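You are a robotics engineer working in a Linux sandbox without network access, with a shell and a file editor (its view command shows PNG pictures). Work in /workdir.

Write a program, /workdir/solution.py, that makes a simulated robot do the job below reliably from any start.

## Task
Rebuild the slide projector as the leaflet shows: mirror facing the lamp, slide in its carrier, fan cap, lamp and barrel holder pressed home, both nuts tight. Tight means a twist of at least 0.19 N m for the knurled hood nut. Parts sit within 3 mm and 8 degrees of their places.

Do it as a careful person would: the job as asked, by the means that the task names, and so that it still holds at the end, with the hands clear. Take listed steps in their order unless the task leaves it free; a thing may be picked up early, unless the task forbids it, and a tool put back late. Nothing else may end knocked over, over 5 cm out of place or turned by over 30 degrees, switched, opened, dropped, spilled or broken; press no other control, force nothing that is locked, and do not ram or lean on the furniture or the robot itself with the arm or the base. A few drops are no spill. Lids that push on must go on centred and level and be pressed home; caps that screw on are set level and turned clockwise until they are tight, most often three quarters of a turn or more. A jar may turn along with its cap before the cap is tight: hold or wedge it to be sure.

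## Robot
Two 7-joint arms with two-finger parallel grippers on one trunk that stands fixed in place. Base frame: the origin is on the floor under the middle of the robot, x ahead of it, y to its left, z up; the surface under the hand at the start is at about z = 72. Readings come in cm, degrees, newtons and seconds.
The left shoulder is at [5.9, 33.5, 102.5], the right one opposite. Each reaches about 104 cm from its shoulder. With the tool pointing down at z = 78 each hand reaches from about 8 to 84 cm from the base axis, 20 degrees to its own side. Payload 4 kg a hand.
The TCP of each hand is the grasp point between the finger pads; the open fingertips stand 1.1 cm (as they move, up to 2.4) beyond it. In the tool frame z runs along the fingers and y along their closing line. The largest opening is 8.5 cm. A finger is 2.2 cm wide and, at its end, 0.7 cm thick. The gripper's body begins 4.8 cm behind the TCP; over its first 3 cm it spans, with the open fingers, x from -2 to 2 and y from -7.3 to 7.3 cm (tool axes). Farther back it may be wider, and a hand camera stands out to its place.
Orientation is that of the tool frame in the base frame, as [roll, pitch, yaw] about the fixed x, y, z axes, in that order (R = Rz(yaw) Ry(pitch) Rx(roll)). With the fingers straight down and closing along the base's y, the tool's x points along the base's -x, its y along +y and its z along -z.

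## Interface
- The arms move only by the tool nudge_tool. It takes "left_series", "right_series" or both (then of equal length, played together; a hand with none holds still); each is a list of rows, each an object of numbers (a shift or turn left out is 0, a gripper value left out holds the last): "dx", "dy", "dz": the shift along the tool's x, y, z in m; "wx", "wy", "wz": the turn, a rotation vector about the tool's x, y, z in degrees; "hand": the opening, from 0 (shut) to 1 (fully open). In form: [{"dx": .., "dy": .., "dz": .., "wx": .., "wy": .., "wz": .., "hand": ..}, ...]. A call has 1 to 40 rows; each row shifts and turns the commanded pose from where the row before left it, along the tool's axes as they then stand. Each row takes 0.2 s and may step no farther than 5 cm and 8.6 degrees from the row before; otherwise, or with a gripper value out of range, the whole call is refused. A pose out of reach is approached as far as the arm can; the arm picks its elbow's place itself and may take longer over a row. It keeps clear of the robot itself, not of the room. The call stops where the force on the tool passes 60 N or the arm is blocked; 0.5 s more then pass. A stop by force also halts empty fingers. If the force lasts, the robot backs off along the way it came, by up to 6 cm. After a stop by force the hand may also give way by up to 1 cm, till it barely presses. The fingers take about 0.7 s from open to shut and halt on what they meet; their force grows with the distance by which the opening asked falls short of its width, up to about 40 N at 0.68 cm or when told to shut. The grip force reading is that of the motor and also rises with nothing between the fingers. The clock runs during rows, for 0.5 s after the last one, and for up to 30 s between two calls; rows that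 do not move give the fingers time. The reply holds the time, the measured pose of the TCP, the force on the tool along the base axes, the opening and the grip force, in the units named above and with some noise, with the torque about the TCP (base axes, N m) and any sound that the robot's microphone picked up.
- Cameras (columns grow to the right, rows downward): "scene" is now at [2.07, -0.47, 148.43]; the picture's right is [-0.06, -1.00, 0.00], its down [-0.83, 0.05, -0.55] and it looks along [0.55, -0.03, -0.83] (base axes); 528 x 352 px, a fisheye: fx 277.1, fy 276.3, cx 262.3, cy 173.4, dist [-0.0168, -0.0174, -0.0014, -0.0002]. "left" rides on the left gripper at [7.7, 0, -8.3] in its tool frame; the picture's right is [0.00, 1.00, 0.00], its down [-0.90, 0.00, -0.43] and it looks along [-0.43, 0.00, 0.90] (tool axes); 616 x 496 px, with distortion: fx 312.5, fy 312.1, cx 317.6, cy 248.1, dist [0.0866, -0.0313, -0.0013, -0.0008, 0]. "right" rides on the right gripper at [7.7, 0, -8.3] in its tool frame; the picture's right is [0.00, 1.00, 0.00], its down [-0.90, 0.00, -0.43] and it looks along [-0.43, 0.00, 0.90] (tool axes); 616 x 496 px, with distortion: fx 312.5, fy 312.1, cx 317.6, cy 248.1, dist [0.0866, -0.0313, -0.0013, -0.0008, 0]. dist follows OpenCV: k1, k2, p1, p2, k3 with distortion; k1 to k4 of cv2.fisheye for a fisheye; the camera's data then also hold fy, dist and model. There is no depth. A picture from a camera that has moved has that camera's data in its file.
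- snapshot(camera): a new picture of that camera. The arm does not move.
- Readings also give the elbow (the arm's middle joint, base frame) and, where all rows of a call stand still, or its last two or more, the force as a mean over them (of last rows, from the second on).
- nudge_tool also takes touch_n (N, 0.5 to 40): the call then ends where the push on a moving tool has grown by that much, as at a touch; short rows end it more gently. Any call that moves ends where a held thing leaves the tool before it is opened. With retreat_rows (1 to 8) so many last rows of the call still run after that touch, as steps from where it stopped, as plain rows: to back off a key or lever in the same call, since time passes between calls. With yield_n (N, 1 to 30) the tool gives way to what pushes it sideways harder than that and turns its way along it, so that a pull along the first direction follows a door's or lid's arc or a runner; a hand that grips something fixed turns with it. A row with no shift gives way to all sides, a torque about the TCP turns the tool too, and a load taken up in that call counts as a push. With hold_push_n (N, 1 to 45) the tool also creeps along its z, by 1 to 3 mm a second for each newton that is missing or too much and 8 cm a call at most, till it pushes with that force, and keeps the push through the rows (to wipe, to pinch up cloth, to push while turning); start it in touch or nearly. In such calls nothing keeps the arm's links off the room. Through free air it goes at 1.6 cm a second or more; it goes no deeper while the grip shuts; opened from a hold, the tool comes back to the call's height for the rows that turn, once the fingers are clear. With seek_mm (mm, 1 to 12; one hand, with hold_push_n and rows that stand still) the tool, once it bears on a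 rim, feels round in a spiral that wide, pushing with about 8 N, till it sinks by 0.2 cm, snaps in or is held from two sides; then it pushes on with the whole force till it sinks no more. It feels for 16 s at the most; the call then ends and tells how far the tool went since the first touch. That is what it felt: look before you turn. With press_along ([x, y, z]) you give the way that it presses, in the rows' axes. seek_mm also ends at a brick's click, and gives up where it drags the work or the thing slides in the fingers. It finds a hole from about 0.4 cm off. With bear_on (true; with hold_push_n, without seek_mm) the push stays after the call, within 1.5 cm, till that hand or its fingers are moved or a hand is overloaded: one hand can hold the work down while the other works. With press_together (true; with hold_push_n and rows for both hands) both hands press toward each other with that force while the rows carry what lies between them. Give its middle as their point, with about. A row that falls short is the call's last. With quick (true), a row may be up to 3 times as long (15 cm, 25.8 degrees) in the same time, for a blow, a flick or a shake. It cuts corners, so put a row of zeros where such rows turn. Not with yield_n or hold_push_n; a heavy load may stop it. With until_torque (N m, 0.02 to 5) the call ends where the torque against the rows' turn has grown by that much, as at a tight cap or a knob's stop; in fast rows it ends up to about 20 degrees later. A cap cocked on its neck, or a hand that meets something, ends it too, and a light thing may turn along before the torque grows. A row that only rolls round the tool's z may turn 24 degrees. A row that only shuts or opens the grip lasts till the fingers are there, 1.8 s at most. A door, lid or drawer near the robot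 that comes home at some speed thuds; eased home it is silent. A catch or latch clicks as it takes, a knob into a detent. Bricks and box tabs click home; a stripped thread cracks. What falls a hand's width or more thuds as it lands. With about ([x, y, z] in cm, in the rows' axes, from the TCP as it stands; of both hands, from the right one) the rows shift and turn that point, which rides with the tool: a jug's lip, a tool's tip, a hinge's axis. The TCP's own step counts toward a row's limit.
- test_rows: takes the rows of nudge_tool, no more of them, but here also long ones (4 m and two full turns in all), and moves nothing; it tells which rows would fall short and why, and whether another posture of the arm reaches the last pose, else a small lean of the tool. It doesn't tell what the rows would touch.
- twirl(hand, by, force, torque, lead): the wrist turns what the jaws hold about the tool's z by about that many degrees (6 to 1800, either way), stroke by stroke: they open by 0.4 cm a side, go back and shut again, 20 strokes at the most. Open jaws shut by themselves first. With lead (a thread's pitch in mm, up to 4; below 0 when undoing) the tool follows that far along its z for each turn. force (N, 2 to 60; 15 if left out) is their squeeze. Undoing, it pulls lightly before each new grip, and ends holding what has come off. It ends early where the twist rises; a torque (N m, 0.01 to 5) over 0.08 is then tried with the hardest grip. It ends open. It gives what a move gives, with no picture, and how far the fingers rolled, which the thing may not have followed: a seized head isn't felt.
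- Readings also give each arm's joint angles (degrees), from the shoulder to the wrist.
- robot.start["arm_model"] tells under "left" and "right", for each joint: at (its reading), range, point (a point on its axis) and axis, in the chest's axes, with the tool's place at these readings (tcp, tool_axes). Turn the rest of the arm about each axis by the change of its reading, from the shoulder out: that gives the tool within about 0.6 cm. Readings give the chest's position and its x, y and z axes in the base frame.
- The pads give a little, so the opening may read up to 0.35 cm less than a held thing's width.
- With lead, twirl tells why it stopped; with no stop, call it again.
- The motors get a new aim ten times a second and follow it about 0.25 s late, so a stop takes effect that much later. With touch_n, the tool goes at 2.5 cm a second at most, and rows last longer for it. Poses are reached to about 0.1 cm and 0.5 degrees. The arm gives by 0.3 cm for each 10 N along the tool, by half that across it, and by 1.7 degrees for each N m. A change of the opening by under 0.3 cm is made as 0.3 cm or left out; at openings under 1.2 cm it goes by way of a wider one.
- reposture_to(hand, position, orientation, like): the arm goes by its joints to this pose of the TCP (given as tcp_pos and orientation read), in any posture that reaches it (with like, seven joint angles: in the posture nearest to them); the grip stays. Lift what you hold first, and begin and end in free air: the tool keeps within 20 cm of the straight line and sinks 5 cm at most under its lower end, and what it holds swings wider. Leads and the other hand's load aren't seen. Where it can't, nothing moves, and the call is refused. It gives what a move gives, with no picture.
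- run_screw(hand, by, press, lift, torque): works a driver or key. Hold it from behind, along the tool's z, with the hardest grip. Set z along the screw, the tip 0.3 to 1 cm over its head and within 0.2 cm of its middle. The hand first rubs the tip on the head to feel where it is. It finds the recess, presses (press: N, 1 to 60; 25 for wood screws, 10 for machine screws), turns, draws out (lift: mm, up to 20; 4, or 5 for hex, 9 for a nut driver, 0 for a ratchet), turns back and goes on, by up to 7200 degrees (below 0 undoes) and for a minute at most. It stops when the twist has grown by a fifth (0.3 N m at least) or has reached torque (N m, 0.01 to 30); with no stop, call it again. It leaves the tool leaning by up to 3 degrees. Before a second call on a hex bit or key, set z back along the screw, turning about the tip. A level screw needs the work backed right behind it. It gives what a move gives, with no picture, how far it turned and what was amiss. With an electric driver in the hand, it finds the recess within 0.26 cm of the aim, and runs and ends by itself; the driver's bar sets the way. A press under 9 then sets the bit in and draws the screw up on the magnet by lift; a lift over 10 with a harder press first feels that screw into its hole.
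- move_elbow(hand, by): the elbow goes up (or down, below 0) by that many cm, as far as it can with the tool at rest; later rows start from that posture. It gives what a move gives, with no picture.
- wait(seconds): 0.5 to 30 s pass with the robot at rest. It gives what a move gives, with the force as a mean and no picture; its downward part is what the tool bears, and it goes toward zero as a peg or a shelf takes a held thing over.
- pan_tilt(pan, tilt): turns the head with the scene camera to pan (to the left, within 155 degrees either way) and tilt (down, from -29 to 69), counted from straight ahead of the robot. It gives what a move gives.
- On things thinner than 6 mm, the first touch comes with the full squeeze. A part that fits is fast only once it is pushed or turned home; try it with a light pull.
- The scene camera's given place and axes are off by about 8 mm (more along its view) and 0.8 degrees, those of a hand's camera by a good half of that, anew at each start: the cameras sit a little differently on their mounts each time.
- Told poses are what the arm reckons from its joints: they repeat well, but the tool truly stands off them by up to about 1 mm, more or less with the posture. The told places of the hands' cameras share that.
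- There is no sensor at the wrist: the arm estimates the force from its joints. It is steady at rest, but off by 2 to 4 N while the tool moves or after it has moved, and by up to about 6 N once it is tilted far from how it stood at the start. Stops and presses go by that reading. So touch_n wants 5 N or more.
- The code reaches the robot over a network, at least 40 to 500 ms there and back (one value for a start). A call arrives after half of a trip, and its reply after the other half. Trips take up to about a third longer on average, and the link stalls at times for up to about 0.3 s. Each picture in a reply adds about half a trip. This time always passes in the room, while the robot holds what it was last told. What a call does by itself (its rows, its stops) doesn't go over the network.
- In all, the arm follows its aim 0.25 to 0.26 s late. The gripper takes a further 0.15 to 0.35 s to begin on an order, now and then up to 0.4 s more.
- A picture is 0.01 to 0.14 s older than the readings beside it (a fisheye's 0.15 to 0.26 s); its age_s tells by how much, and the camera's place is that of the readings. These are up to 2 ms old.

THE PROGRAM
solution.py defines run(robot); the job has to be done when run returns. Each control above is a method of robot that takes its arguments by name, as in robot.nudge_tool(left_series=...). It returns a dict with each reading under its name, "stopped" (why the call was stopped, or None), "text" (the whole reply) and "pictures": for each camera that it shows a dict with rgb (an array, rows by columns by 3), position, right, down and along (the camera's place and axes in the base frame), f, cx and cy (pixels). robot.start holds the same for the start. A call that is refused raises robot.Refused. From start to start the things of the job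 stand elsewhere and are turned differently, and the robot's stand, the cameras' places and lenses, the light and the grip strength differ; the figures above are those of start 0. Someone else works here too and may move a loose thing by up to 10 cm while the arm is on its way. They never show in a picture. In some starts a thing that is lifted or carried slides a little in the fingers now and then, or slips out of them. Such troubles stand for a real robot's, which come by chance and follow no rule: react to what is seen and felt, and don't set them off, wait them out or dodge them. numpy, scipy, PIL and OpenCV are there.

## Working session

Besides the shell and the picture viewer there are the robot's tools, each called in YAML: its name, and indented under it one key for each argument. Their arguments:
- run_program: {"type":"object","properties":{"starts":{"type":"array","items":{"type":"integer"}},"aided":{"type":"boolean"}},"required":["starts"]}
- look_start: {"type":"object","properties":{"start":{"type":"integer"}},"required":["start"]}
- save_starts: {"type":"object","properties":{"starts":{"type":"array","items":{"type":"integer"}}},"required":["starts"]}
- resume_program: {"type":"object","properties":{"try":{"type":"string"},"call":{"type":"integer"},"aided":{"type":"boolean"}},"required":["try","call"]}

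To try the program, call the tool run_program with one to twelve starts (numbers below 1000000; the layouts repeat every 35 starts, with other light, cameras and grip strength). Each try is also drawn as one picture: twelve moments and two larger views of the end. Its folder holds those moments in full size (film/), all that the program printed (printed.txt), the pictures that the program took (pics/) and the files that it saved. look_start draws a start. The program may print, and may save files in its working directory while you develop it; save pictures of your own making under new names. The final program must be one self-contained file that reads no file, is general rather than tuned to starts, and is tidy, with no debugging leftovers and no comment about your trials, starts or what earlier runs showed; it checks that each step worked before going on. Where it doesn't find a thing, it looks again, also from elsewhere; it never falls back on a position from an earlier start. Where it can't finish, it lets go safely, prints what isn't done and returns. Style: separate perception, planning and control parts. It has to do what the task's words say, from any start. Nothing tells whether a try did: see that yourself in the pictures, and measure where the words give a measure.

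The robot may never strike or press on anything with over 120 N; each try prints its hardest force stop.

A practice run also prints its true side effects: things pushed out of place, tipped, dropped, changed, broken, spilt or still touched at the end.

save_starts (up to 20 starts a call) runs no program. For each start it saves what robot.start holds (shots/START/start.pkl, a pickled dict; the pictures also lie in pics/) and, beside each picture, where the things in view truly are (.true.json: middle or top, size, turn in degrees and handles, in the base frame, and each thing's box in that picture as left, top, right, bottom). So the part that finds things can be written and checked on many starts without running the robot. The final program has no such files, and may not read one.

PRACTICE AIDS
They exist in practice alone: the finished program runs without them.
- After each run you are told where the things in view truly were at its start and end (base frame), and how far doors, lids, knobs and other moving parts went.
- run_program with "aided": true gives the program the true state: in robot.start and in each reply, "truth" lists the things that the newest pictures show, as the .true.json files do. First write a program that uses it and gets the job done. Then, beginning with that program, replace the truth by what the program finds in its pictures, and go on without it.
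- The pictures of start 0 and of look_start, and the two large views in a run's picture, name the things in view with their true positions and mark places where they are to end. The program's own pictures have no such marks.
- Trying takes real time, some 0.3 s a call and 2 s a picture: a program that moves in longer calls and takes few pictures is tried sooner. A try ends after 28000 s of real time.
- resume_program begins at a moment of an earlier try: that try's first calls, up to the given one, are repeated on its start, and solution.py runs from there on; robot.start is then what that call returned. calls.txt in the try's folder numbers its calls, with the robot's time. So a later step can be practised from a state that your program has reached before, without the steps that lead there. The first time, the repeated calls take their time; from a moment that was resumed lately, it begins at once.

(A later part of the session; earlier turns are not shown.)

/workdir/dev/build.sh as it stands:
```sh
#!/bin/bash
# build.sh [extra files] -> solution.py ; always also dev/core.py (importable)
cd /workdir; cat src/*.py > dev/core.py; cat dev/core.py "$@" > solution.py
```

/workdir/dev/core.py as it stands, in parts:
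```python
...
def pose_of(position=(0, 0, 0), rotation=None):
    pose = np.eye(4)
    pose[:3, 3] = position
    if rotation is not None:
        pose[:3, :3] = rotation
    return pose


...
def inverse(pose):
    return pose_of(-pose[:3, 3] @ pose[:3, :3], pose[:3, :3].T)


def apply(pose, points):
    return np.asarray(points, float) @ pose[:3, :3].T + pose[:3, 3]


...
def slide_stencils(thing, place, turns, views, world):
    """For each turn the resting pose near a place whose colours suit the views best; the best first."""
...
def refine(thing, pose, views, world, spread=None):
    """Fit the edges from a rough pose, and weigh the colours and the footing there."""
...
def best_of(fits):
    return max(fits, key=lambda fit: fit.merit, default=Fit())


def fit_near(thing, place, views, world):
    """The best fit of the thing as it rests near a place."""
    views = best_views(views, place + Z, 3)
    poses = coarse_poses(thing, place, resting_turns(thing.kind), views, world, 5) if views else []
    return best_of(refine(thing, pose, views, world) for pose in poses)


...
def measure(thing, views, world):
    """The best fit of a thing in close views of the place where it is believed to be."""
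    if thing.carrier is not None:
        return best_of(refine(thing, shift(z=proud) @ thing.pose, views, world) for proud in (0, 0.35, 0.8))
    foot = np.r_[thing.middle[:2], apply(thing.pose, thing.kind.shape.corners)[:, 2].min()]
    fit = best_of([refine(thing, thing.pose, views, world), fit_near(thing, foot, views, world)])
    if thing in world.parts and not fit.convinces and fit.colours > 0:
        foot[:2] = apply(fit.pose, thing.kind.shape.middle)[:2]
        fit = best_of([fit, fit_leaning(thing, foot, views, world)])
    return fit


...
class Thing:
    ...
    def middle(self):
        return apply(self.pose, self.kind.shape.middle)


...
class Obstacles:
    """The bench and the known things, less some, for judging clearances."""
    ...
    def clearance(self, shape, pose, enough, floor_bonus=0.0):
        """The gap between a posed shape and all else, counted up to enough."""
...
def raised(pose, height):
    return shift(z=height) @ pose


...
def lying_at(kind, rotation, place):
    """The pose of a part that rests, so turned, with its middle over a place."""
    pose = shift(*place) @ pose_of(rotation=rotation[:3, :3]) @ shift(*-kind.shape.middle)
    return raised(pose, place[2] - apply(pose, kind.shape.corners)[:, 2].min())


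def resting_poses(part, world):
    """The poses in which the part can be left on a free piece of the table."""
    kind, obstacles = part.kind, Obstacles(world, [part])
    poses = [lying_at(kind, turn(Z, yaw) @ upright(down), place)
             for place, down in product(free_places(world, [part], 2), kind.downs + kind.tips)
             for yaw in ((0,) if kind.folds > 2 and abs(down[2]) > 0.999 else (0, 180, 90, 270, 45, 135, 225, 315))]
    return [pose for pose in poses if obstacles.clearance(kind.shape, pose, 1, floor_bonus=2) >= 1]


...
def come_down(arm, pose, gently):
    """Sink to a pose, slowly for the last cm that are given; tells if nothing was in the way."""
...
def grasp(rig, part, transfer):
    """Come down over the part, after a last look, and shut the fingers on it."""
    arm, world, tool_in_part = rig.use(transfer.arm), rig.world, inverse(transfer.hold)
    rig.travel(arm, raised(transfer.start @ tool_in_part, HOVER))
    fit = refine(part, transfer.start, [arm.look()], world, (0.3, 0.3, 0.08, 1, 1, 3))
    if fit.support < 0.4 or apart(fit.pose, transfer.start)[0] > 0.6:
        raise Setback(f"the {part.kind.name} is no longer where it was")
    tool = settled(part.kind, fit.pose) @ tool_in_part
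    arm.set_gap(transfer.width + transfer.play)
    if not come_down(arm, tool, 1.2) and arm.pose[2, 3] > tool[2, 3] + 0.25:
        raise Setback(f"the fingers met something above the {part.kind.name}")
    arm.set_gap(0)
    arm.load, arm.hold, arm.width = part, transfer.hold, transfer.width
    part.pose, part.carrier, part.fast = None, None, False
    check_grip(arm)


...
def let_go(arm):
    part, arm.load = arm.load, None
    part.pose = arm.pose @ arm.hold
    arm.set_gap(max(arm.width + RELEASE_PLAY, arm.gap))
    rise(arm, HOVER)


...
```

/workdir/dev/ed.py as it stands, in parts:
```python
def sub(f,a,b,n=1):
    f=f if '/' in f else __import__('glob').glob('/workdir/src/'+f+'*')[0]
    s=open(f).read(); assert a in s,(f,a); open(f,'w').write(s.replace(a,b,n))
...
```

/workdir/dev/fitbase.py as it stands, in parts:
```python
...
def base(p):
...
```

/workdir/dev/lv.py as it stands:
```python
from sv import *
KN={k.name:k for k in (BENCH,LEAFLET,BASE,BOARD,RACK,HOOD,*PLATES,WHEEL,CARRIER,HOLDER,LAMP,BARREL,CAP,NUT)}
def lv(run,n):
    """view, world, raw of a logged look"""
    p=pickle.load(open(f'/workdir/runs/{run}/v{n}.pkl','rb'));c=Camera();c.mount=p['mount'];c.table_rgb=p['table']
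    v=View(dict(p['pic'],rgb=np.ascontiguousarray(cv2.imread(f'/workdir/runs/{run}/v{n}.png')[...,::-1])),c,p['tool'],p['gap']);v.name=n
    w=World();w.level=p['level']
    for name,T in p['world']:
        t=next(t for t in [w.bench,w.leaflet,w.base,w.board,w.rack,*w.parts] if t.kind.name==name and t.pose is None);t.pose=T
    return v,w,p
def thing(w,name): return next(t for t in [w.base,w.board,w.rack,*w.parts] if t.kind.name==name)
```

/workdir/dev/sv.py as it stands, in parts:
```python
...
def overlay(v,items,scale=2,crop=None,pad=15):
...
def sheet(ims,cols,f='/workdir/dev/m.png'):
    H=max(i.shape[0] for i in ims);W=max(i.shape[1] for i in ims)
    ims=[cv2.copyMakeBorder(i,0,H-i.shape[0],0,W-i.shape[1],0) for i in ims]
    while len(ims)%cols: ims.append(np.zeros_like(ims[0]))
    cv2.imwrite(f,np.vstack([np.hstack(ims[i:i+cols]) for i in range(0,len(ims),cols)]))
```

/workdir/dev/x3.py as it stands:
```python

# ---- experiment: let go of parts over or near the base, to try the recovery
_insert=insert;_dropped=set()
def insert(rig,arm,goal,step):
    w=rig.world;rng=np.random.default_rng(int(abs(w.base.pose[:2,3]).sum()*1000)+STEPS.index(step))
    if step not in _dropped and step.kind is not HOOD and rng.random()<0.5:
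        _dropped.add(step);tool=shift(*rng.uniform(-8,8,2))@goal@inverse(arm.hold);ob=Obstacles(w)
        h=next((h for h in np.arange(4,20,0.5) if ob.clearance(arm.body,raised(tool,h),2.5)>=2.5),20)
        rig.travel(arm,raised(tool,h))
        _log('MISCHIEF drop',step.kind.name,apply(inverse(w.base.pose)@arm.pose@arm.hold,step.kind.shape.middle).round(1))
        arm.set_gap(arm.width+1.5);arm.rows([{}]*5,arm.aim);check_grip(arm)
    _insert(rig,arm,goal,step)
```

```bash
cd /workdir/dev; cat ed.py; cat > t25.py <<'E'
from lv import *
ims=[]
for run,ns,name in (('035_start1',(259,262),'lamp'),('035_start24',(858,862),'barrel holder'),('035_start31',(320,325),'mirror')):
    for n in ns:
        v,w,p=lv(run,n);t=thing(w,name)
        ims.append(overlay(v,[(t.kind.shape,t.pose)],crop=400,pad=90))
        print(run,n,apply(inverse(w.base.pose),t.middle).round(1))
sheet(ims,3)
E
python3 t25.py; for r in "035_start1 259" "035_start24 858" "035_start31 320"; do set -- $r; echo "## $1"; grep -v "repost\|nudge_ .*F \[" ../runs/$1/log.txt | awk -v n=$2 '{split(substr($1,2),a," "); if (a[1]+0>=n-14 && a[1]+0<=n+70) print}' | cut -c1-150 | head -28; done
```

```text
def sub(f,a,b,n=1):
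    f=f if '/' in f else __import__('glob').glob('/workdir/src/'+f+'*')[0]
    s=open(f).read(); assert a in s,(f,a); open(f,'w').write(s.replace(a,b,n))
def between(f,a,b,new):
    f=f if '/' in f else __import__('glob').glob('/workdir/src/'+f+'*')[0]
    s=open(f).read();i=s.index(a);j=s.index(b,i) if b else len(s);open(f,'w').write(s[:i]+new+s[j:])
035_start1 259 [3.  0.8 3.3]
035_start1 262 [3.  0.8 3.3]
035_start24 858 [10.  -0.   2.6]
035_start24 862 [10.  -0.   2.6]
035_start31 320 [-0.2 -1.6  2.5]
035_start31 325 [-0.2 -1.6  2.5]
## 035_start1
[247 600]   hand v247 sup 0.72 seen 451 col 0.00 ft 1.0 m 0.32 [-0.03  0.   -0.03  0.03  0.04 -0.02] 
[249 608] !! SETBACK the robot refused a move (it found no way there; nothing moved)
[251 625] MISCHIEF drop lamp [ 2.9  0.8 12.2]
[253 628] !! SETBACK the lamp is not in the fingers
[253 628]  - clear_hand
[255 631] == lamp real 474
[262 643]   refine [259, 262] sup 0.47 seen 304 col -0.40 ft 0.2 m 0.01 [ 0.18  0.46 -0.22  3.16 -2.07  0.71]
[262 643]   near sup 0.00 seen 0 col 0.00 ft 1.0 m 0.00 None
[262 643]   near sup 0.00 seen 0 col 0.00 ft 1.0 m 0.00 None
[262 643]   near sup 0.32 seen 1047 col 0.14 ft 1.0 m 0.19 [ 60.29   4.74  77.52  65.16  69.58 -67.21]
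[262 643]   near sup 0.00 seen 0 col 0.00 ft 1.0 m 0.00 None
[262 643]  search lamp sup 0.32 seen 1047 col 0.14 ft 1.0 m 0.19 [ 60.29   4.74  77.52  65.16  69.58 -67.21]
[287 682]  search lamp sup 0.00 seen 0 col 0.00 ft 1.0 m 0.00 None
[324 735]  search lamp sup 0.00 seen 0 col 0.00 ft 1.0 m 0.00 None
[324 735] !! SETBACK the lamp is not to be found
[324 735]  - clear_hand
[325 738] == lamp real 526
## 035_start24
[846 1963]   hand v846 sup 0.81 seen 1061 col 0.00 ft 1.0 m 0.38 [-0.01  0.   -0.    0.13  0.02  0.12] 
[849 1973] MISCHIEF drop barrel holder [10.1 -0.  13.5]
[851 1976] !! SETBACK the barrel holder is not in the fingers
[851 1976]  - clear_hand
[853 1978] == barrel holder real 1186
[862 1995]   refine [858, 862] sup 0.44 seen 318 col 0.05 ft 0.2 m 0.04 [ 0.73  0.26  0.42  3.1  -9.48  4.49]
[862 1995]   near sup 0.38 seen 511 col 0.15 ft 0.2 m 0.04 [ 53.02 -12.71  76.91 -65.15  69.38 -67.47]
[862 1995]   leaning barrel holder sup 0.35 seen 796 col 0.29 ft 0.6 m 0.16
[862 1995]   near sup 0.23 seen 1149 col 0.09 ft 0.2 m 0.02 [  57.03  -13.32   83.37 -126.33 -124.76    5.06]
[862 1995]   near sup 0.00 seen 0 col 0.00 ft 1.0 m 0.00 None
[862 1995]  search barrel holder sup 0.23 seen 1149 col 0.09 ft 0.2 m 0.02 [  57.03  -13.32   83.37 -126.33 -124.76    5.06]
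[887 2033]  search barrel holder sup 0.00 seen 0 col 0.00 ft 1.0 m 0.00 None
[924 2079]  search barrel holder sup 0.00 seen 0 col 0.00 ft 1.0 m 0.00 None
[924 2079] !! SETBACK the barrel holder is not to be found
[924 2079]  - clear_hand
[925 2081] == barrel holder real 1239
## 035_start31
[309 632]   hand v309 sup 0.70 seen 747 col 0.00 ft 1.0 m 0.32 [ 0.03 -0.    0.02  0.01  0.05 -0.04] 
[312 639] MISCHIEF drop mirror [-0.2 -1.7 15. ]
[314 642] !! SETBACK the mirror is not in the fingers
[314 642]  - clear_hand
[316 644] == mirror real 470
[325 659]   refine [320, 325] sup 0.23 seen 370 col -0.33 ft 0.2 m 0.01 [ 0.39  0.14 -0.    0.2  -3.75  6.1 ]
[325 659]   near sup 0.00 seen 0 col 0.00 ft 1.0 m 0.00 None
[325 659]  rack mirror sup 0.00 seen 0 col 0.00 ft 1.0 m 0.00
[325 659]   near sup 0.30 seen 40 col 0.01 ft 1.0 m 0.06 [ 74.83  -8.47  74.04  -0.04   0.08 166.32]
[325 659]   near sup 0.00 seen 0 col 0.00 ft 1.0 m 0.00 None
[325 659]   near sup 0.58 seen 70 col -0.13 ft 1.0 m 0.11 [ 60.8   28.18  76.48   0.56  -0.1  -16.51]
[325 659]   near sup 0.94 seen 6 col 0.02 ft 1.0 m 0.05 [ 58.02  18.52  71.88  11.44 -89.23  11.45]
[325 659]  search mirror sup 0.58 seen 70 col -0.13 ft 1.0 m 0.11 [ 60.8   28.18  76.48   0.56  -0.1  -16.51]
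[351 697]  rack mirror sup 0.00 seen 0 col 0.00 ft 1.0 m 0.00
[351 697]  search mirror sup 0.44 seen 287 col -0.07 ft 0.9 m 0.14 [ 72.93 -35.87  73.96  -1.3    2.54   4.83]
[388 746]  rack mirror sup 0.00 seen 0 col 0.00 ft 1.0 m 0.00
[388 746]  search mirror sup 0.36 seen 461 col 0.01 ft 1.0 m 0.16 [ 72.78 -35.5   74.83   1.23   2.23   5.47]
```

View /workdir/dev/m.png

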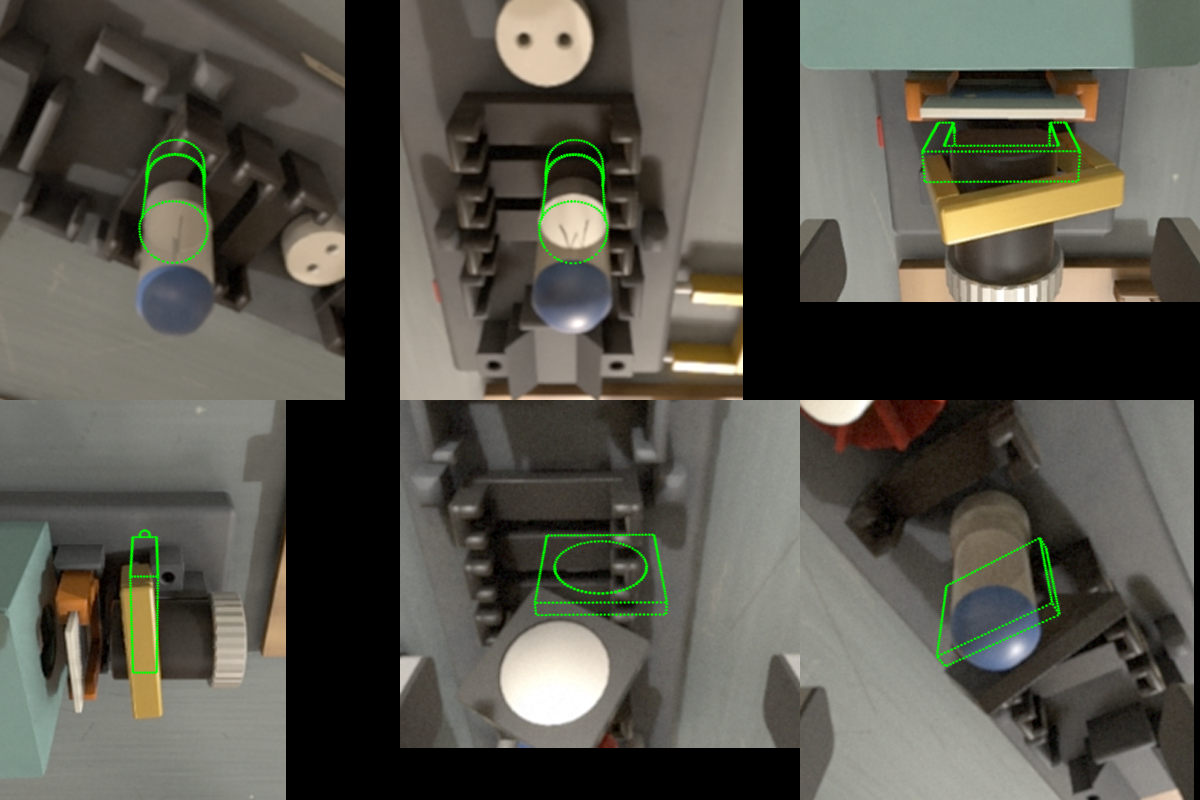

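```bash
cd /workdir/dev; cat > t26.py <<'E'
from lv import *
import core
def landing(part,pose,world):
    ob=Obstacles(world,[part])
    while ob.clearance(part.kind.shape,pose,0.3)>=0.3: pose=raised(pose,-0.25)
    return pose
def f_(f): return 'sup %.2f seen %d col %.2f ft %.1f m %.2f conv %s'%(f.support,f.seen,f.colours,f.footing,f.merit,f.convinces)
def fit_leaning2(thing, place, views, world):
    turns = [pose_of(rotation=r) for r in Rotation.random(600 // min(thing.kind.folds, 4), 0).as_matrix()]
    poses = slide_stencils(thing, place, turns, views, world)
    if poses:
        lows=apply(poses[0],thing.kind.shape.corners)[:,2].min()
        place=np.r_[apply(poses[0],thing.kind.shape.middle)[:2],lows]
        poses = slide_stencils(thing, place, poses[:200], views, world)
    return best_of(refine(thing, pose, views, world) for pose in poses[:80])
ims=[]
for run,ns,name in (('035_start1',(259,262),'lamp'),('035_start24',(858,862),'barrel holder'),('035_start31',(320,325),'mirror')):
    V=[lv(run,n)[0] for n in ns];w=lv(run,ns[1])[1];t=thing(w,name)
    for q in w.parts:
        if q.pose is not None and q is not t and (abs(apply(inverse(w.base.pose),q.middle)[:2])<(15,5.6)).all(): q.carrier=w.base
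    t.pose=landing(t,raised(t.pose,12),w);print(run,apply(inverse(w.base.pose),t.middle).round(1))
    foot = np.r_[t.middle[:2], apply(t.pose, t.kind.shape.corners)[:, 2].min()]
    print(' refine',f_(refine(t,t.pose,V,w)));fn=fit_near(t,foot,V,w);print(' near',f_(fn))
    for fn_ in (fit_leaning,fit_leaning2):
        t0=time.time();f=fn_(t,foot,V,w);print(' ',fn_.__name__,f_(f),'%.0fs'%(time.time()-t0),None if f.pose is None else apply(inverse(w.base.pose)@f.pose,t.kind.shape.middle).round(1))
    ims+=[overlay(v,[(t.kind.shape,f.pose if f.pose is not None else t.pose)],crop=400,pad=60) for v in V]
sheet(ims,3)
E
python3 t26.py
```

```text
035_start1 [3.  0.8 8.3]
 refine sup 0.26 seen 973 col -0.15 ft 1.0 m 0.09 conv False
 near sup 0.34 seen 1024 col 0.11 ft 1.0 m 0.20 conv False
  fit_leaning sup 0.56 seen 870 col 0.47 ft 1.0 m 0.50 conv True 4s [2.8 0.8 6.3]
  fit_leaning2 sup 0.56 seen 871 col 0.47 ft 1.0 m 0.51 conv True 4s [2.8 0.8 6.3]
035_start24 [10.  -0.   7.9]
 refine sup 0.29 seen 1084 col 0.05 ft 1.0 m 0.15 conv False
 near sup 0.72 seen 980 col 0.51 ft 1.0 m 0.69 conv True
  fit_leaning sup 0.72 seen 1028 col 0.51 ft 1.0 m 0.68 conv True 4s [9.9 0.4 6.4]
  fit_leaning2 sup 0.72 seen 997 col 0.51 ft 1.0 m 0.69 conv True 5s [9.9 0.4 6.4]
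035_start31 [-0.2 -1.6  8.5]
 refine sup 0.15 seen 1306 col -0.60 ft 1.0 m 0.00 conv False
 near sup 0.00 seen 0 col 0.00 ft 1.0 m 0.00 conv False
  fit_leaning sup 0.00 seen 0 col 0.00 ft 1.0 m 0.00 conv False 1s None
  fit_leaning2 sup 0.00 seen 0 col 0.00 ft 1.0 m 0.00 conv False 1s None
```

View /workdir/dev/m.png

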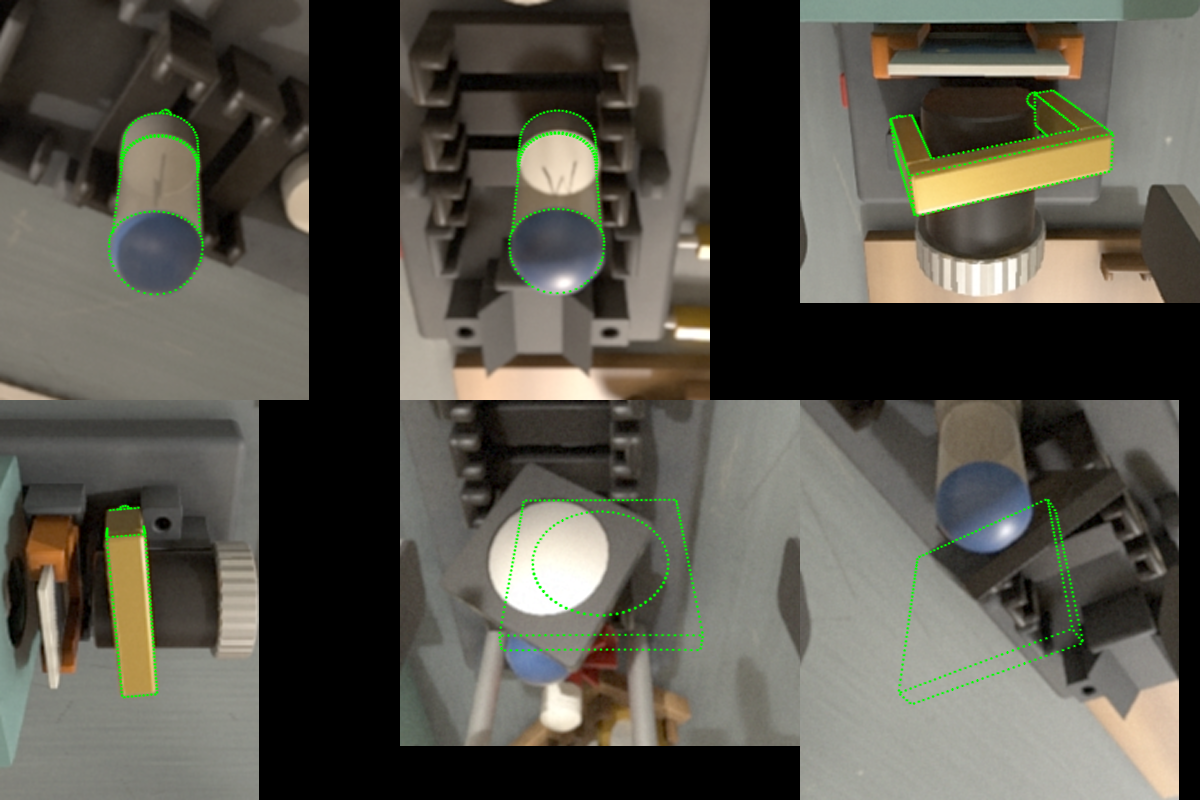

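```bash
cd /workdir/dev; python3 - <<'E'
from ed import *
sub('80','''        pose = arm.pose @ arm.hold
        below = np.r_[apply(pose, part.kind.shape.middle)[:2], world.level]
        part.pose, arm.load = lying_at(part.kind, pose, below), None
''','''        part.pose, arm.load = landing_pose(part.kind, arm.pose @ arm.hold, world), None
''')
sub('60','''def resting_poses(part, world):''','''def landing_pose(kind, pose, world):
    """Where a part that falls straight down from this pose first touches something."""
    obstacles = Obstacles(world)
    while obstacles.clearance(kind.shape, pose, 0.3) >= 0.3:
        pose = raised(pose, -0.25)
    return pose


def resting_poses(part, world):''')
sub('40','''    if thing in world.parts and not fit.convinces and fit.colours > 0:
        foot[:2] = apply(fit.pose, thing.kind.shape.middle)[:2]
''','''    if thing in world.parts and not fit.convinces and (fit.colours > 0 or foot[2] > world.level + 2):
        foot[:2] = apply(fit.pose, thing.kind.shape.middle)[:2]
''')
sub('80','''    if not come_down(arm, tool, 1.2) and arm.pose[2, 3] > tool[2, 3] + 0.25:
''','''    come_down(arm, tool, 1.2)
    if arm.pose[2, 3] > tool[2, 3] + 0.25:
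''')
E
grep -h -A6 "\- grasp" ../runs/03[06]*/log.txt | grep "'touch_n': 7" | sed 's/.*miss \[//; s/\].*//' | awk '{print $3}' | sort -n | uniq -c | tail -8; cd ..; dev/build.sh dev/dbg.py dev/x3.py
```

```text
     13 0.03
     10 0.04
      6 0.05
      4 0.06
      2 0.07
      1 0.19
      1 0.26
      1 0.63
```

run_program:
  starts: [1,24,31,2,7,12,17,22]

```text
start 1: the program ran to its end; ended at 2421 s after 1032 calls; force stops 0; side effects: none; picture: runs/037_start1/film.png
truly, at the start (base frame, cm): lamp mirror middle [58.0, 37.0, 75.7], turned -116.0 degrees; brass-framed lens middle [54.0, 28.7, 75.7], turned -116.0 degrees; green heat filter middle [59.4, 39.8, 75.7], turned -116.0 degrees; steel-framed lens middle [55.3, 31.5, 75.7], turned -116.0 degrees; fan wheel middle [73.9, 12.1, 73.2], turned -134.0 degrees; slide carrier middle [48.4, -24.0, 74.3], turned 99.0 degrees; colour slide middle [56.7, 34.3, 75.7], turned -116.0 degrees; lens barrel middle [66.3, -17.3, 75.2], turned -35.0 degrees; lamp hood middle [79.3, 35.0, 76.9], turned 109.0 degrees; fan cap middle [43.1, 17.4, 72.6], turned 21.0 degrees; projector lamp middle [81.1, -27.3, 73.2], turned 95.0 degrees; barrel holder middle [67.8, -6.7, 72.7], turned -4.0 degrees; knurled hood nut middle [79.6, -32.4, 72.7], turned -105.0 degrees; knurled hood nut middle [34.2, -8.7, 72.7], turned -31.0 degrees; lens rack middle [56.7, 34.3, 73.3], turned -116.0 degrees; projector base middle [59.3, 6.7, 77.9], turned -90.0 degrees
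truly, at the end (base frame, cm): slide carrier middle [59.6, 0.0, 77.3], turned -90.0 degrees; colour slide middle [59.6, 0.1, 78.5], turned -90.0 degrees; lens barrel middle [59.4, -4.8, 78.5], turned -90.0 degrees; lamp hood middle [59.6, 11.0, 79.9], turned -90.0 degrees; barrel holder middle [59.5, -4.4, 78.6], turned -90.0 degrees; knurled hood nut middle [56.1, 17.8, 83.6], turned 159.0 degrees; knurled hood nut middle [62.9, 17.8, 83.6], turned -50.0 degrees; glass globe middle [56.2, -51.0, 78.8], turned -90.0 degrees; lock lever middle [54.0, 52.3, 74.1], turned -90.0 degrees; lock bolt middle [54.0, 62.4, 74.8], turned -90.0 degrees; globe gasket middle [56.2, -41.2, 74.2], turned -90.0 degrees; lock parts board middle [59.5, 57.5, 72.9], turned -90.0 degrees; wire guard middle [66.0, -46.0, 79.7], turned -90.0 degrees; lens rack middle [56.7, 34.2, 73.3], turned -116.0 degrees; light base middle [61.8, -66.0, 75.9], turned -90.0 degrees; light parts board middle [61.2, -66.0, 73.6], turned -90.0 degrees
Setback: there is no clear way.
Setback: the mirror is not in the fingers.
Setback: the steel-framed lens is not in the fingers.
Setback: the steel-framed lens is not to be found.
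Setback: the hood nut is not in the fingers.
Setback: the slide carrier is not in the fingers.
Setback: the slide is not in the fingers.
The projector is rebuilt.

start 24: the program ran to its end; ended at 1824 s after 781 calls; force stops 0; side effects: none; picture: runs/037_start24/film.png
truly, at the start (base frame, cm): lamp mirror middle [50.8, 24.9, 75.7], turned -50.0 degrees; brass-framed lens middle [56.7, 17.7, 75.7], turned -50.0 degrees; green heat filter middle [48.8, 27.2, 75.7], turned -50.0 degrees; steel-framed lens middle [54.7, 20.1, 75.7], turned -50.0 degrees; fan wheel middle [41.3, -27.5, 73.2], turned -92.0 degrees; slide carrier middle [36.0, -4.8, 74.3], turned 79.0 degrees; colour slide middle [52.7, 22.5, 75.7], turned -50.0 degrees; lens barrel middle [68.3, -2.4, 74.2], turned 125.0 degrees; lamp hood middle [75.9, 24.8, 76.9], turned -137.0 degrees; fan cap middle [44.8, 9.3, 72.6], turned -63.0 degrees; projector lamp middle [43.2, -19.6, 73.2], turned 37.0 degrees; barrel holder middle [57.3, -25.4, 73.7], turned -13.0 degrees; knurled hood nut middle [73.1, -9.7, 72.7], turned 60.0 degrees; knurled hood nut middle [57.5, -40.5, 72.7], turned 167.0 degrees; projector base middle [54.3, -3.3, 77.9], turned -90.0 degrees; lock lever middle [49.0, 42.3, 74.1], turned -90.0 degrees
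truly, at the end (base frame, cm): slide carrier middle [54.5, -10.0, 77.3], turned 90.0 degrees; colour slide middle [54.5, -10.0, 78.5], turned 90.0 degrees; lens barrel middle [54.6, -14.9, 78.5], turned -90.0 degrees; lamp hood middle [54.5, 1.0, 79.9], turned -90.0 degrees; barrel holder middle [54.5, -14.4, 78.6], turned -90.0 degrees; knurled hood nut middle [51.1, 7.8, 83.6], turned 58.0 degrees; glass globe middle [51.2, -61.0, 78.8], turned -90.0 degrees; lock bolt middle [49.0, 52.4, 74.8], turned -90.0 degrees; globe gasket middle [51.2, -51.2, 74.2], turned -90.0 degrees; lock lever middle [49.0, 42.3, 74.1], turned -90.0 degrees; relock plunger middle [54.5, 53.0, 74.1], turned -90.0 degrees; lock parts board middle [54.5, 47.5, 72.9], turned -90.0 degrees; wire guard middle [61.0, -56.0, 79.7], turned -90.0 degrees; lock cover screw middle [60.2, 46.0, 73.8], turned -90.0 degrees; relock spring middle [60.2, 53.5, 73.8], turned -90.0 degrees; lock cover screw middle [60.2, 41.0, 73.8], turned -90.0 degrees
Setback: the lamp is not in the fingers.
Setback: the steel-framed lens is not in the fingers.
Setback: the hood nut is not in the fingers.
Setback: the slide is not in the fingers.
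The projector is rebuilt.

start 31: the program ran to its end; ended at 1407 s after 799 calls; force stops 0; side effects: none; picture: runs/037_start31/film.png
truly, at the start (base frame, cm): lamp mirror middle [61.0, 31.6, 75.7], turned -124.0 degrees; brass-framed lens middle [55.9, 23.8, 75.7], turned -124.0 degrees; green heat filter middle [62.8, 34.2, 75.7], turned -124.0 degrees; steel-framed lens middle [57.6, 26.4, 75.7], turned -124.0 degrees; fan wheel middle [46.9, -5.4, 73.2], turned 23.0 degrees; slide carrier middle [71.9, -37.0, 74.3], turned -131.0 degrees; colour slide middle [59.3, 29.0, 75.7], turned -124.0 degrees; lens barrel middle [71.2, 9.5, 74.2], turned -1.0 degrees; lamp hood middle [74.6, 22.5, 76.9], turned -91.0 degrees; fan cap middle [47.3, -15.9, 72.6], turned -57.0 degrees; projector lamp middle [50.8, -34.7, 73.2], turned -67.0 degrees; barrel holder middle [76.5, -11.3, 73.3], turned 134.0 degrees; knurled hood nut middle [58.1, -34.3, 72.7], turned 104.0 degrees; knurled hood nut middle [86.6, -29.1, 72.7], turned 143.0 degrees; lens rack middle [59.3, 29.0, 73.3], turned -124.0 degrees; lock lever middle [54.0, 47.4, 74.1], turned -90.0 degrees
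truly, at the end (base frame, cm): lamp mirror middle [61.0, 31.6, 75.7], turned -124.0 degrees; brass-framed lens middle [55.9, 23.8, 75.7], turned -124.0 degrees; green heat filter middle [62.8, 34.2, 75.7], turned -124.0 degrees; steel-framed lens middle [57.6, 26.4, 75.7], turned -124.0 degrees; fan wheel middle [59.5, 11.8, 77.4], turned 90.0 degrees; slide carrier middle [71.9, -37.0, 74.3], turned -131.0 degrees; colour slide middle [59.3, 29.0, 75.7], turned -124.0 degrees; lens barrel middle [71.2, 9.5, 74.2], turned -1.0 degrees; lamp hood middle [74.6, 22.5, 76.9], turned -91.0 degrees; fan cap middle [57.7, 17.4, 72.8], turned 162.0 degrees; projector lamp middle [50.8, -34.7, 73.2], turned -67.0 degrees; barrel holder middle [76.5, -11.3, 73.3], turned 134.0 degrees; glass globe middle [56.2, -56.0, 78.8], turned -90.0 degrees; lock lever middle [54.0, 47.4, 74.1], turned -90.0 degrees; lock bolt middle [54.0, 57.4, 74.8], turned -90.0 degrees; globe gasket middle [56.2, -46.2, 74.2], turned -90.0 degrees
Setback: the fan cap is not in the fingers.
Setback: the fingers met something above the fan cap.
Setback: the fan cap is not to be found.
Setback: the fan cap is not to be found.
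Setback: the fan cap is not to be found.
Setback: the fan cap is not to be found.
Setback: the fan cap is not to be found.
Setback: the fan cap is not to be found.
Setback: the fan cap is not to be found.
Setback: the fan cap is not to be found.
Not done: fan cap, lamp, mirror, brass-framed lens, green heat filter, steel-framed lens, hood, hood nut, hood nut, slide carrier, slide, lens barrel, barrel holder.

start 2: the program ran to its end; ended at 1082 s after 519 calls; force stops 0; side effects: none; picture: runs/037_start2/film.png
truly, at the start (base frame, cm): lamp mirror middle [50.9, 23.2, 75.7], turned -85.0 degrees; brass-framed lens middle [51.6, 13.9, 75.7], turned -85.0 degrees; green heat filter middle [50.6, 26.3, 75.7], turned -85.0 degrees; steel-framed lens middle [51.4, 17.0, 75.7], turned -85.0 degrees; fan wheel middle [46.1, -42.3, 73.2], turned 136.0 degrees; slide carrier middle [40.1, -36.2, 74.3], turned -90.0 degrees; colour slide middle [51.1, 20.1, 75.7], turned -85.0 degrees; lens barrel middle [75.8, -30.8, 75.6], turned -96.0 degrees; lamp hood middle [75.6, 19.9, 76.9], turned 62.0 degrees; fan cap middle [43.0, -26.6, 72.6], turned 106.0 degrees; projector lamp middle [69.9, -14.9, 73.2], turned -171.0 degrees; barrel holder middle [69.6, -44.4, 73.5], turned -65.0 degrees; knurled hood nut middle [77.5, -18.8, 72.7], turned -16.0 degrees; knurled hood nut middle [59.6, -33.2, 73.7], turned -152.0 degrees; lens rack middle [51.1, 20.1, 73.3], turned -85.0 degrees; lock lever middle [54.0, 37.3, 74.1], turned -90.0 degrees
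truly, at the end (base frame, cm): lamp mirror middle [50.9, 23.2, 75.7], turned -85.0 degrees; brass-framed lens middle [51.6, 13.9, 75.7], turned -85.0 degrees; green heat filter middle [50.6, 26.3, 75.7], turned -85.0 degrees; steel-framed lens middle [51.4, 17.0, 75.7], turned -85.0 degrees; fan wheel middle [59.5, 1.9, 77.4], turned -91.0 degrees; slide carrier middle [40.1, -36.2, 74.3], turned -90.0 degrees; colour slide middle [51.1, 20.1, 75.7], turned -85.0 degrees; lens barrel middle [75.8, -30.8, 75.6], turned -96.0 degrees; lamp hood middle [75.6, 19.9, 76.9], turned 62.0 degrees; fan cap middle [61.7, -0.4, 75.6], turned 87.0 degrees; projector lamp middle [69.9, -14.9, 73.2], turned -171.0 degrees; barrel holder middle [69.6, -44.4, 73.5], turned -65.0 degrees; lock bolt middle [54.0, 47.4, 74.8], turned -90.0 degrees; glass globe middle [56.2, -66.0, 78.8], turned -90.0 degrees; globe gasket middle [56.2, -56.2, 74.2], turned -90.0 degrees; lock lever middle [54.0, 37.3, 74.1], turned -90.0 degrees
Setback: the fan wheel is not in the fingers.
Setback: the fan cap is not in the fingers.
Setback: the fan cap is not to be found.
Setback: there is no way to take hold of the fan cap.
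Setback: there is no way to take hold of the fan cap.
Setback: the fan cap is not to be found.
Setback: there is no way to take hold of the fan cap.
Setback: there is no way to take hold of the fan cap.
Setback: the fan cap is not to be found.
Setback: there is no way to take hold of the fan cap.
Setback: there is no way to take hold of the fan cap.
Not done: fan cap, lamp, mirror, brass-framed lens, green heat filter, steel-framed lens, hood, hood nut, hood nut, slide carrier, slide, lens barrel, barrel holder.

start 7: the program ran to its end; ended at 3184 s after 1327 calls; force stops 0; side effects: none; picture: runs/037_start7/film.png
truly, at the start (base frame, cm): lamp mirror middle [54.9, 38.2, 75.7], turned -101.0 degrees; brass-framed lens middle [53.1, 29.0, 75.7], turned -101.0 degrees; green heat filter middle [55.5, 41.2, 75.7], turned -101.0 degrees; steel-framed lens middle [53.7, 32.1, 75.7], turned -101.0 degrees; fan wheel middle [57.3, -31.1, 73.2], turned -65.0 degrees; slide carrier middle [72.4, 12.9, 74.3], turned 127.0 degrees; colour slide middle [54.3, 35.1, 75.7], turned -101.0 degrees; lens barrel middle [65.8, -4.9, 74.2], turned -82.0 degrees; lamp hood middle [73.0, 39.2, 76.9], turned 5.0 degrees; fan cap middle [65.7, 1.0, 72.6], turned 103.0 degrees; projector lamp middle [71.4, -6.7, 73.2], turned 86.0 degrees; barrel holder middle [55.9, -16.8, 73.7], turned 25.0 degrees; knurled hood nut middle [66.2, -17.1, 73.7], turned -61.0 degrees; lens rack middle [54.3, 35.1, 73.3], turned -101.0 degrees; lock lever middle [49.0, 52.3, 74.1], turned -90.0 degrees; post cap middle [54.5, 51.5, 73.6], turned -90.0 degrees
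truly, at the end (base frame, cm): lamp mirror middle [54.5, 13.0, 78.5], turned -90.0 degrees; brass-framed lens middle [54.4, 7.3, 78.5], turned 90.0 degrees; green heat filter middle [54.5, 5.1, 78.5], turned 90.0 degrees; steel-framed lens middle [65.9, -2.4, 74.5], turned -90.0 degrees; fan wheel middle [54.5, 16.8, 77.4], turned -90.0 degrees; slide carrier middle [72.4, 12.9, 74.3], turned 127.0 degrees; colour slide middle [54.3, 35.1, 75.7], turned -101.0 degrees; lens barrel middle [75.8, -2.7, 74.2], turned -68.0 degrees; lamp hood middle [73.0, 39.2, 76.9], turned 5.0 degrees; fan cap middle [54.5, 16.8, 79.3], turned 133.0 degrees; projector lamp middle [54.6, 10.3, 78.6], turned -90.0 degrees; barrel holder middle [55.9, -16.8, 73.7], turned 25.0 degrees; knurled hood nut middle [66.2, -17.1, 73.7], turned -61.0 degrees; glass globe middle [51.2, -51.0, 78.8], turned -90.0 degrees; lock lever middle [49.0, 52.3, 74.1], turned -90.0 degrees; globe gasket middle [51.2, -41.2, 74.2], turned -90.0 degrees
Setback: the lamp is not in the fingers.
Setback: the brass-framed lens slipped from the fingers.
Setback: the green heat filter is not in the fingers.
Setback: the steel-framed lens is not in the fingers.
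Setback: the steel-framed lens is not to be found.
Setback: the steel-framed lens is no longer where it was.
Setback: the steel-framed lens is no longer where it was.
Setback: the steel-framed lens is not to be found.
Setback: the steel-framed lens is not to be found.
Setback: the steel-framed lens is not to be found.
Setback: the steel-framed lens is no longer where it was.
Setback: the steel-framed lens is no longer where it was.
Not done: steel-framed lens, hood, hood nut, hood nut, slide carrier, slide, lens barrel, barrel holder.

start 12: the program ran to its end; ended at 1683 s after 979 calls; force stops 0; side effects: none; picture: runs/037_start12/film.png
truly, at the start (base frame, cm): lamp mirror middle [54.7, 32.9, 75.7], turned -104.0 degrees; brass-framed lens middle [52.5, 23.9, 75.7], turned -104.0 degrees; green heat filter middle [55.5, 35.9, 75.7], turned -104.0 degrees; steel-framed lens middle [53.3, 26.9, 75.7], turned -104.0 degrees; fan wheel middle [35.2, -15.1, 73.2], turned -12.0 degrees; slide carrier middle [68.6, -11.3, 74.3], turned 99.0 degrees; colour slide middle [54.0, 29.9, 75.7], turned -104.0 degrees; lens barrel middle [52.6, -35.6, 74.2], turned 4.0 degrees; lamp hood middle [74.3, 30.7, 76.9], turned -143.0 degrees; fan cap middle [66.3, 8.9, 72.6], turned -73.0 degrees; projector lamp middle [44.5, -34.4, 73.2], turned -92.0 degrees; barrel holder middle [71.9, -1.5, 72.7], turned 143.0 degrees; knurled hood nut middle [61.6, -21.6, 73.7], turned 118.0 degrees; knurled hood nut middle [72.5, -37.3, 72.7], turned 14.0 degrees; projector base middle [54.3, 1.8, 77.9], turned -90.0 degrees; projector parts board middle [61.0, -24.2, 73.4], turned -90.0 degrees
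truly, at the end (base frame, cm): lamp mirror middle [66.0, 6.5, 74.5], turned -93.0 degrees; brass-framed lens middle [52.5, 23.9, 75.7], turned -104.0 degrees; green heat filter middle [55.5, 35.9, 75.7], turned -104.0 degrees; steel-framed lens middle [53.3, 26.9, 75.7], turned -104.0 degrees; fan wheel middle [54.5, 11.9, 77.4], turned -90.0 degrees; slide carrier middle [68.6, -11.3, 74.3], turned 99.0 degrees; colour slide middle [54.0, 29.9, 75.7], turned -104.0 degrees; lens barrel middle [52.6, -35.6, 74.2], turned 4.0 degrees; lamp hood middle [74.3, 30.7, 76.9], turned -143.0 degrees; fan cap middle [54.5, 11.8, 79.3], turned 59.0 degrees; projector lamp middle [54.6, 5.2, 78.6], turned -90.0 degrees; barrel holder middle [71.9, -1.5, 72.7], turned 143.0 degrees; glass globe middle [51.2, -56.0, 78.8], turned -90.0 degrees; lock lever middle [49.0, 47.4, 74.1], turned -90.0 degrees; lock bolt middle [49.0, 57.4, 74.8], turned -90.0 degrees; globe gasket middle [51.2, -46.2, 74.2], turned -90.0 degrees
Setback: the fan cap is not in the fingers.
Setback: the mirror is not in the fingers.
Setback: the mirror is not to be found.
Setback: the mirror is not to be found.
Setback: the mirror is not to be found.
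Setback: the mirror is not to be found.
Setback: the mirror is not to be found.
Setback: the mirror is not to be found.
Setback: the mirror is not to be found.
Setback: the mirror is not to be found.
Setback: the mirror is not to be found.
Not done: mirror, brass-framed lens, green heat filter, steel-framed lens, hood, hood nut, hood nut, slide carrier, slide, lens barrel, barrel holder.

start 17: the program ran to its end; ended at 2134 s after 839 calls; force stops 0; side effects: none; picture: runs/037_start17/film.png
truly, at the start (base frame, cm): lamp mirror middle [51.8, 27.0, 75.7], turned -95.0 degrees; brass-framed lens middle [50.9, 17.7, 75.7], turned -95.0 degrees; green heat filter middle [52.1, 30.1, 75.7], turned -95.0 degrees; steel-framed lens middle [51.2, 20.8, 75.7], turned -95.0 degrees; fan wheel middle [38.1, 5.0, 73.2], turned 175.0 degrees; slide carrier middle [80.4, -40.5, 74.3], turned 142.0 degrees; colour slide middle [51.5, 23.9, 75.7], turned -95.0 degrees; lens barrel middle [67.3, -14.1, 74.2], turned 102.0 degrees; lamp hood middle [71.4, 25.4, 76.9], turned -175.0 degrees; fan cap middle [72.2, -12.5, 72.6], turned 168.0 degrees; projector lamp middle [65.5, -39.8, 73.2], turned 9.0 degrees; barrel holder middle [43.9, -24.8, 72.7], turned -170.0 degrees; knurled hood nut middle [72.5, -18.6, 72.7], turned -166.0 degrees; knurled hood nut middle [64.3, -25.7, 73.7], turned -165.0 degrees; projector base middle [54.3, -3.2, 77.9], turned -90.0 degrees; lock lever middle [49.0, 42.4, 74.1], turned -90.0 degrees
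truly, at the end (base frame, cm): slide carrier middle [54.6, -10.0, 77.3], turned -90.0 degrees; colour slide middle [54.5, -10.0, 78.5], turned -90.0 degrees; lens barrel middle [54.6, -14.9, 78.5], turned -90.0 degrees; lamp hood middle [54.5, 0.9, 79.9], turned -90.0 degrees; barrel holder middle [54.6, -14.4, 78.6], turned -90.0 degrees; knurled hood nut middle [51.1, 7.8, 83.6], turned -170.0 degrees; glass globe middle [51.2, -61.0, 78.8], turned -90.0 degrees; lock bolt middle [49.0, 52.4, 74.8], turned -90.0 degrees; globe gasket middle [51.2, -51.2, 74.2], turned -90.0 degrees; lock lever middle [49.0, 42.4, 74.1], turned -90.0 degrees; lock parts board middle [54.5, 47.5, 72.9], turned -90.0 degrees; wire guard middle [61.0, -56.0, 79.7], turned -90.0 degrees; lock plate middle [52.8, 70.0, 76.1], turned -90.0 degrees; lens rack middle [51.5, 23.9, 73.3], turned -95.0 degrees; light base middle [56.8, -76.0, 75.9], turned -90.0 degrees; red cross-head screwdriver middle [67.8, 50.0, 73.5], turned -90.0 degrees
Setback: the lamp is not in the fingers.
Setback: the lamp is not in the fingers.
Setback: the brass-framed lens is not in the fingers.
Setback: the hood nut is not in the fingers.
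Setback: the slide carrier is not in the fingers.
The projector is rebuilt.

start 22: the program ran to its end; ended at 1955 s after 814 calls; force stops 0; side effects: none; picture: runs/037_start22/film.png
truly, at the start (base frame, cm): lamp mirror middle [56.1, 22.2, 75.7], turned -66.0 degrees; brass-framed lens middle [59.8, 13.7, 75.7], turned -66.0 degrees; green heat filter middle [54.8, 25.0, 75.7], turned -66.0 degrees; steel-framed lens middle [58.6, 16.5, 75.7], turned -66.0 degrees; fan wheel middle [79.1, -16.9, 73.2], turned -71.0 degrees; slide carrier middle [63.0, -35.8, 75.3], turned 133.0 degrees; colour slide middle [57.3, 19.4, 75.7], turned -66.0 degrees; lens barrel middle [49.5, -27.6, 74.2], turned 159.0 degrees; lamp hood middle [73.9, 13.1, 76.9], turned -94.0 degrees; fan cap middle [45.2, -18.9, 72.6], turned 143.0 degrees; projector lamp middle [77.8, -22.4, 73.2], turned 107.0 degrees; barrel holder middle [72.8, -47.9, 72.7], turned 129.0 degrees; knurled hood nut middle [48.3, -14.5, 72.7], turned -143.0 degrees; knurled hood nut middle [41.6, -34.6, 72.7], turned -108.0 degrees; lens rack middle [57.3, 19.4, 73.3], turned -66.0 degrees; projector base middle [59.3, -8.2, 77.9], turned -90.0 degrees
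truly, at the end (base frame, cm): slide carrier middle [59.5, -15.0, 77.3], turned -90.0 degrees; colour slide middle [59.5, -15.0, 78.5], turned -90.0 degrees; lens barrel middle [59.4, -19.9, 78.5], turned -90.0 degrees; lamp hood middle [59.6, -4.0, 79.9], turned -90.0 degrees; barrel holder middle [59.5, -19.4, 78.6], turned 90.0 degrees; knurled hood nut middle [63.0, 2.8, 83.6], turned 153.0 degrees; knurled hood nut middle [56.2, 2.8, 83.6], turned -134.0 degrees; lock bolt middle [54.0, 47.4, 74.8], turned -90.0 degrees; lock lever middle [54.0, 37.4, 74.1], turned -90.0 degrees; globe gasket middle [59.0, -57.8, 74.2], turned -87.0 degrees; glass globe middle [59.5, -67.6, 78.8], turned -87.0 degrees; lock parts board middle [59.5, 42.5, 72.9], turned -90.0 degrees; lock plate middle [57.8, 65.0, 76.1], turned -90.0 degrees; post cap middle [59.5, 36.5, 73.6], turned -90.0 degrees; wire guard middle [69.0, -62.1, 79.7], turned -87.0 degrees
Setback: the fan wheel is not in the fingers.
Setback: the steel-framed lens is not in the fingers.
Setback: the slide is not in the fingers.
Setback: the barrel holder is not in the fingers.
The projector is rebuilt.
```

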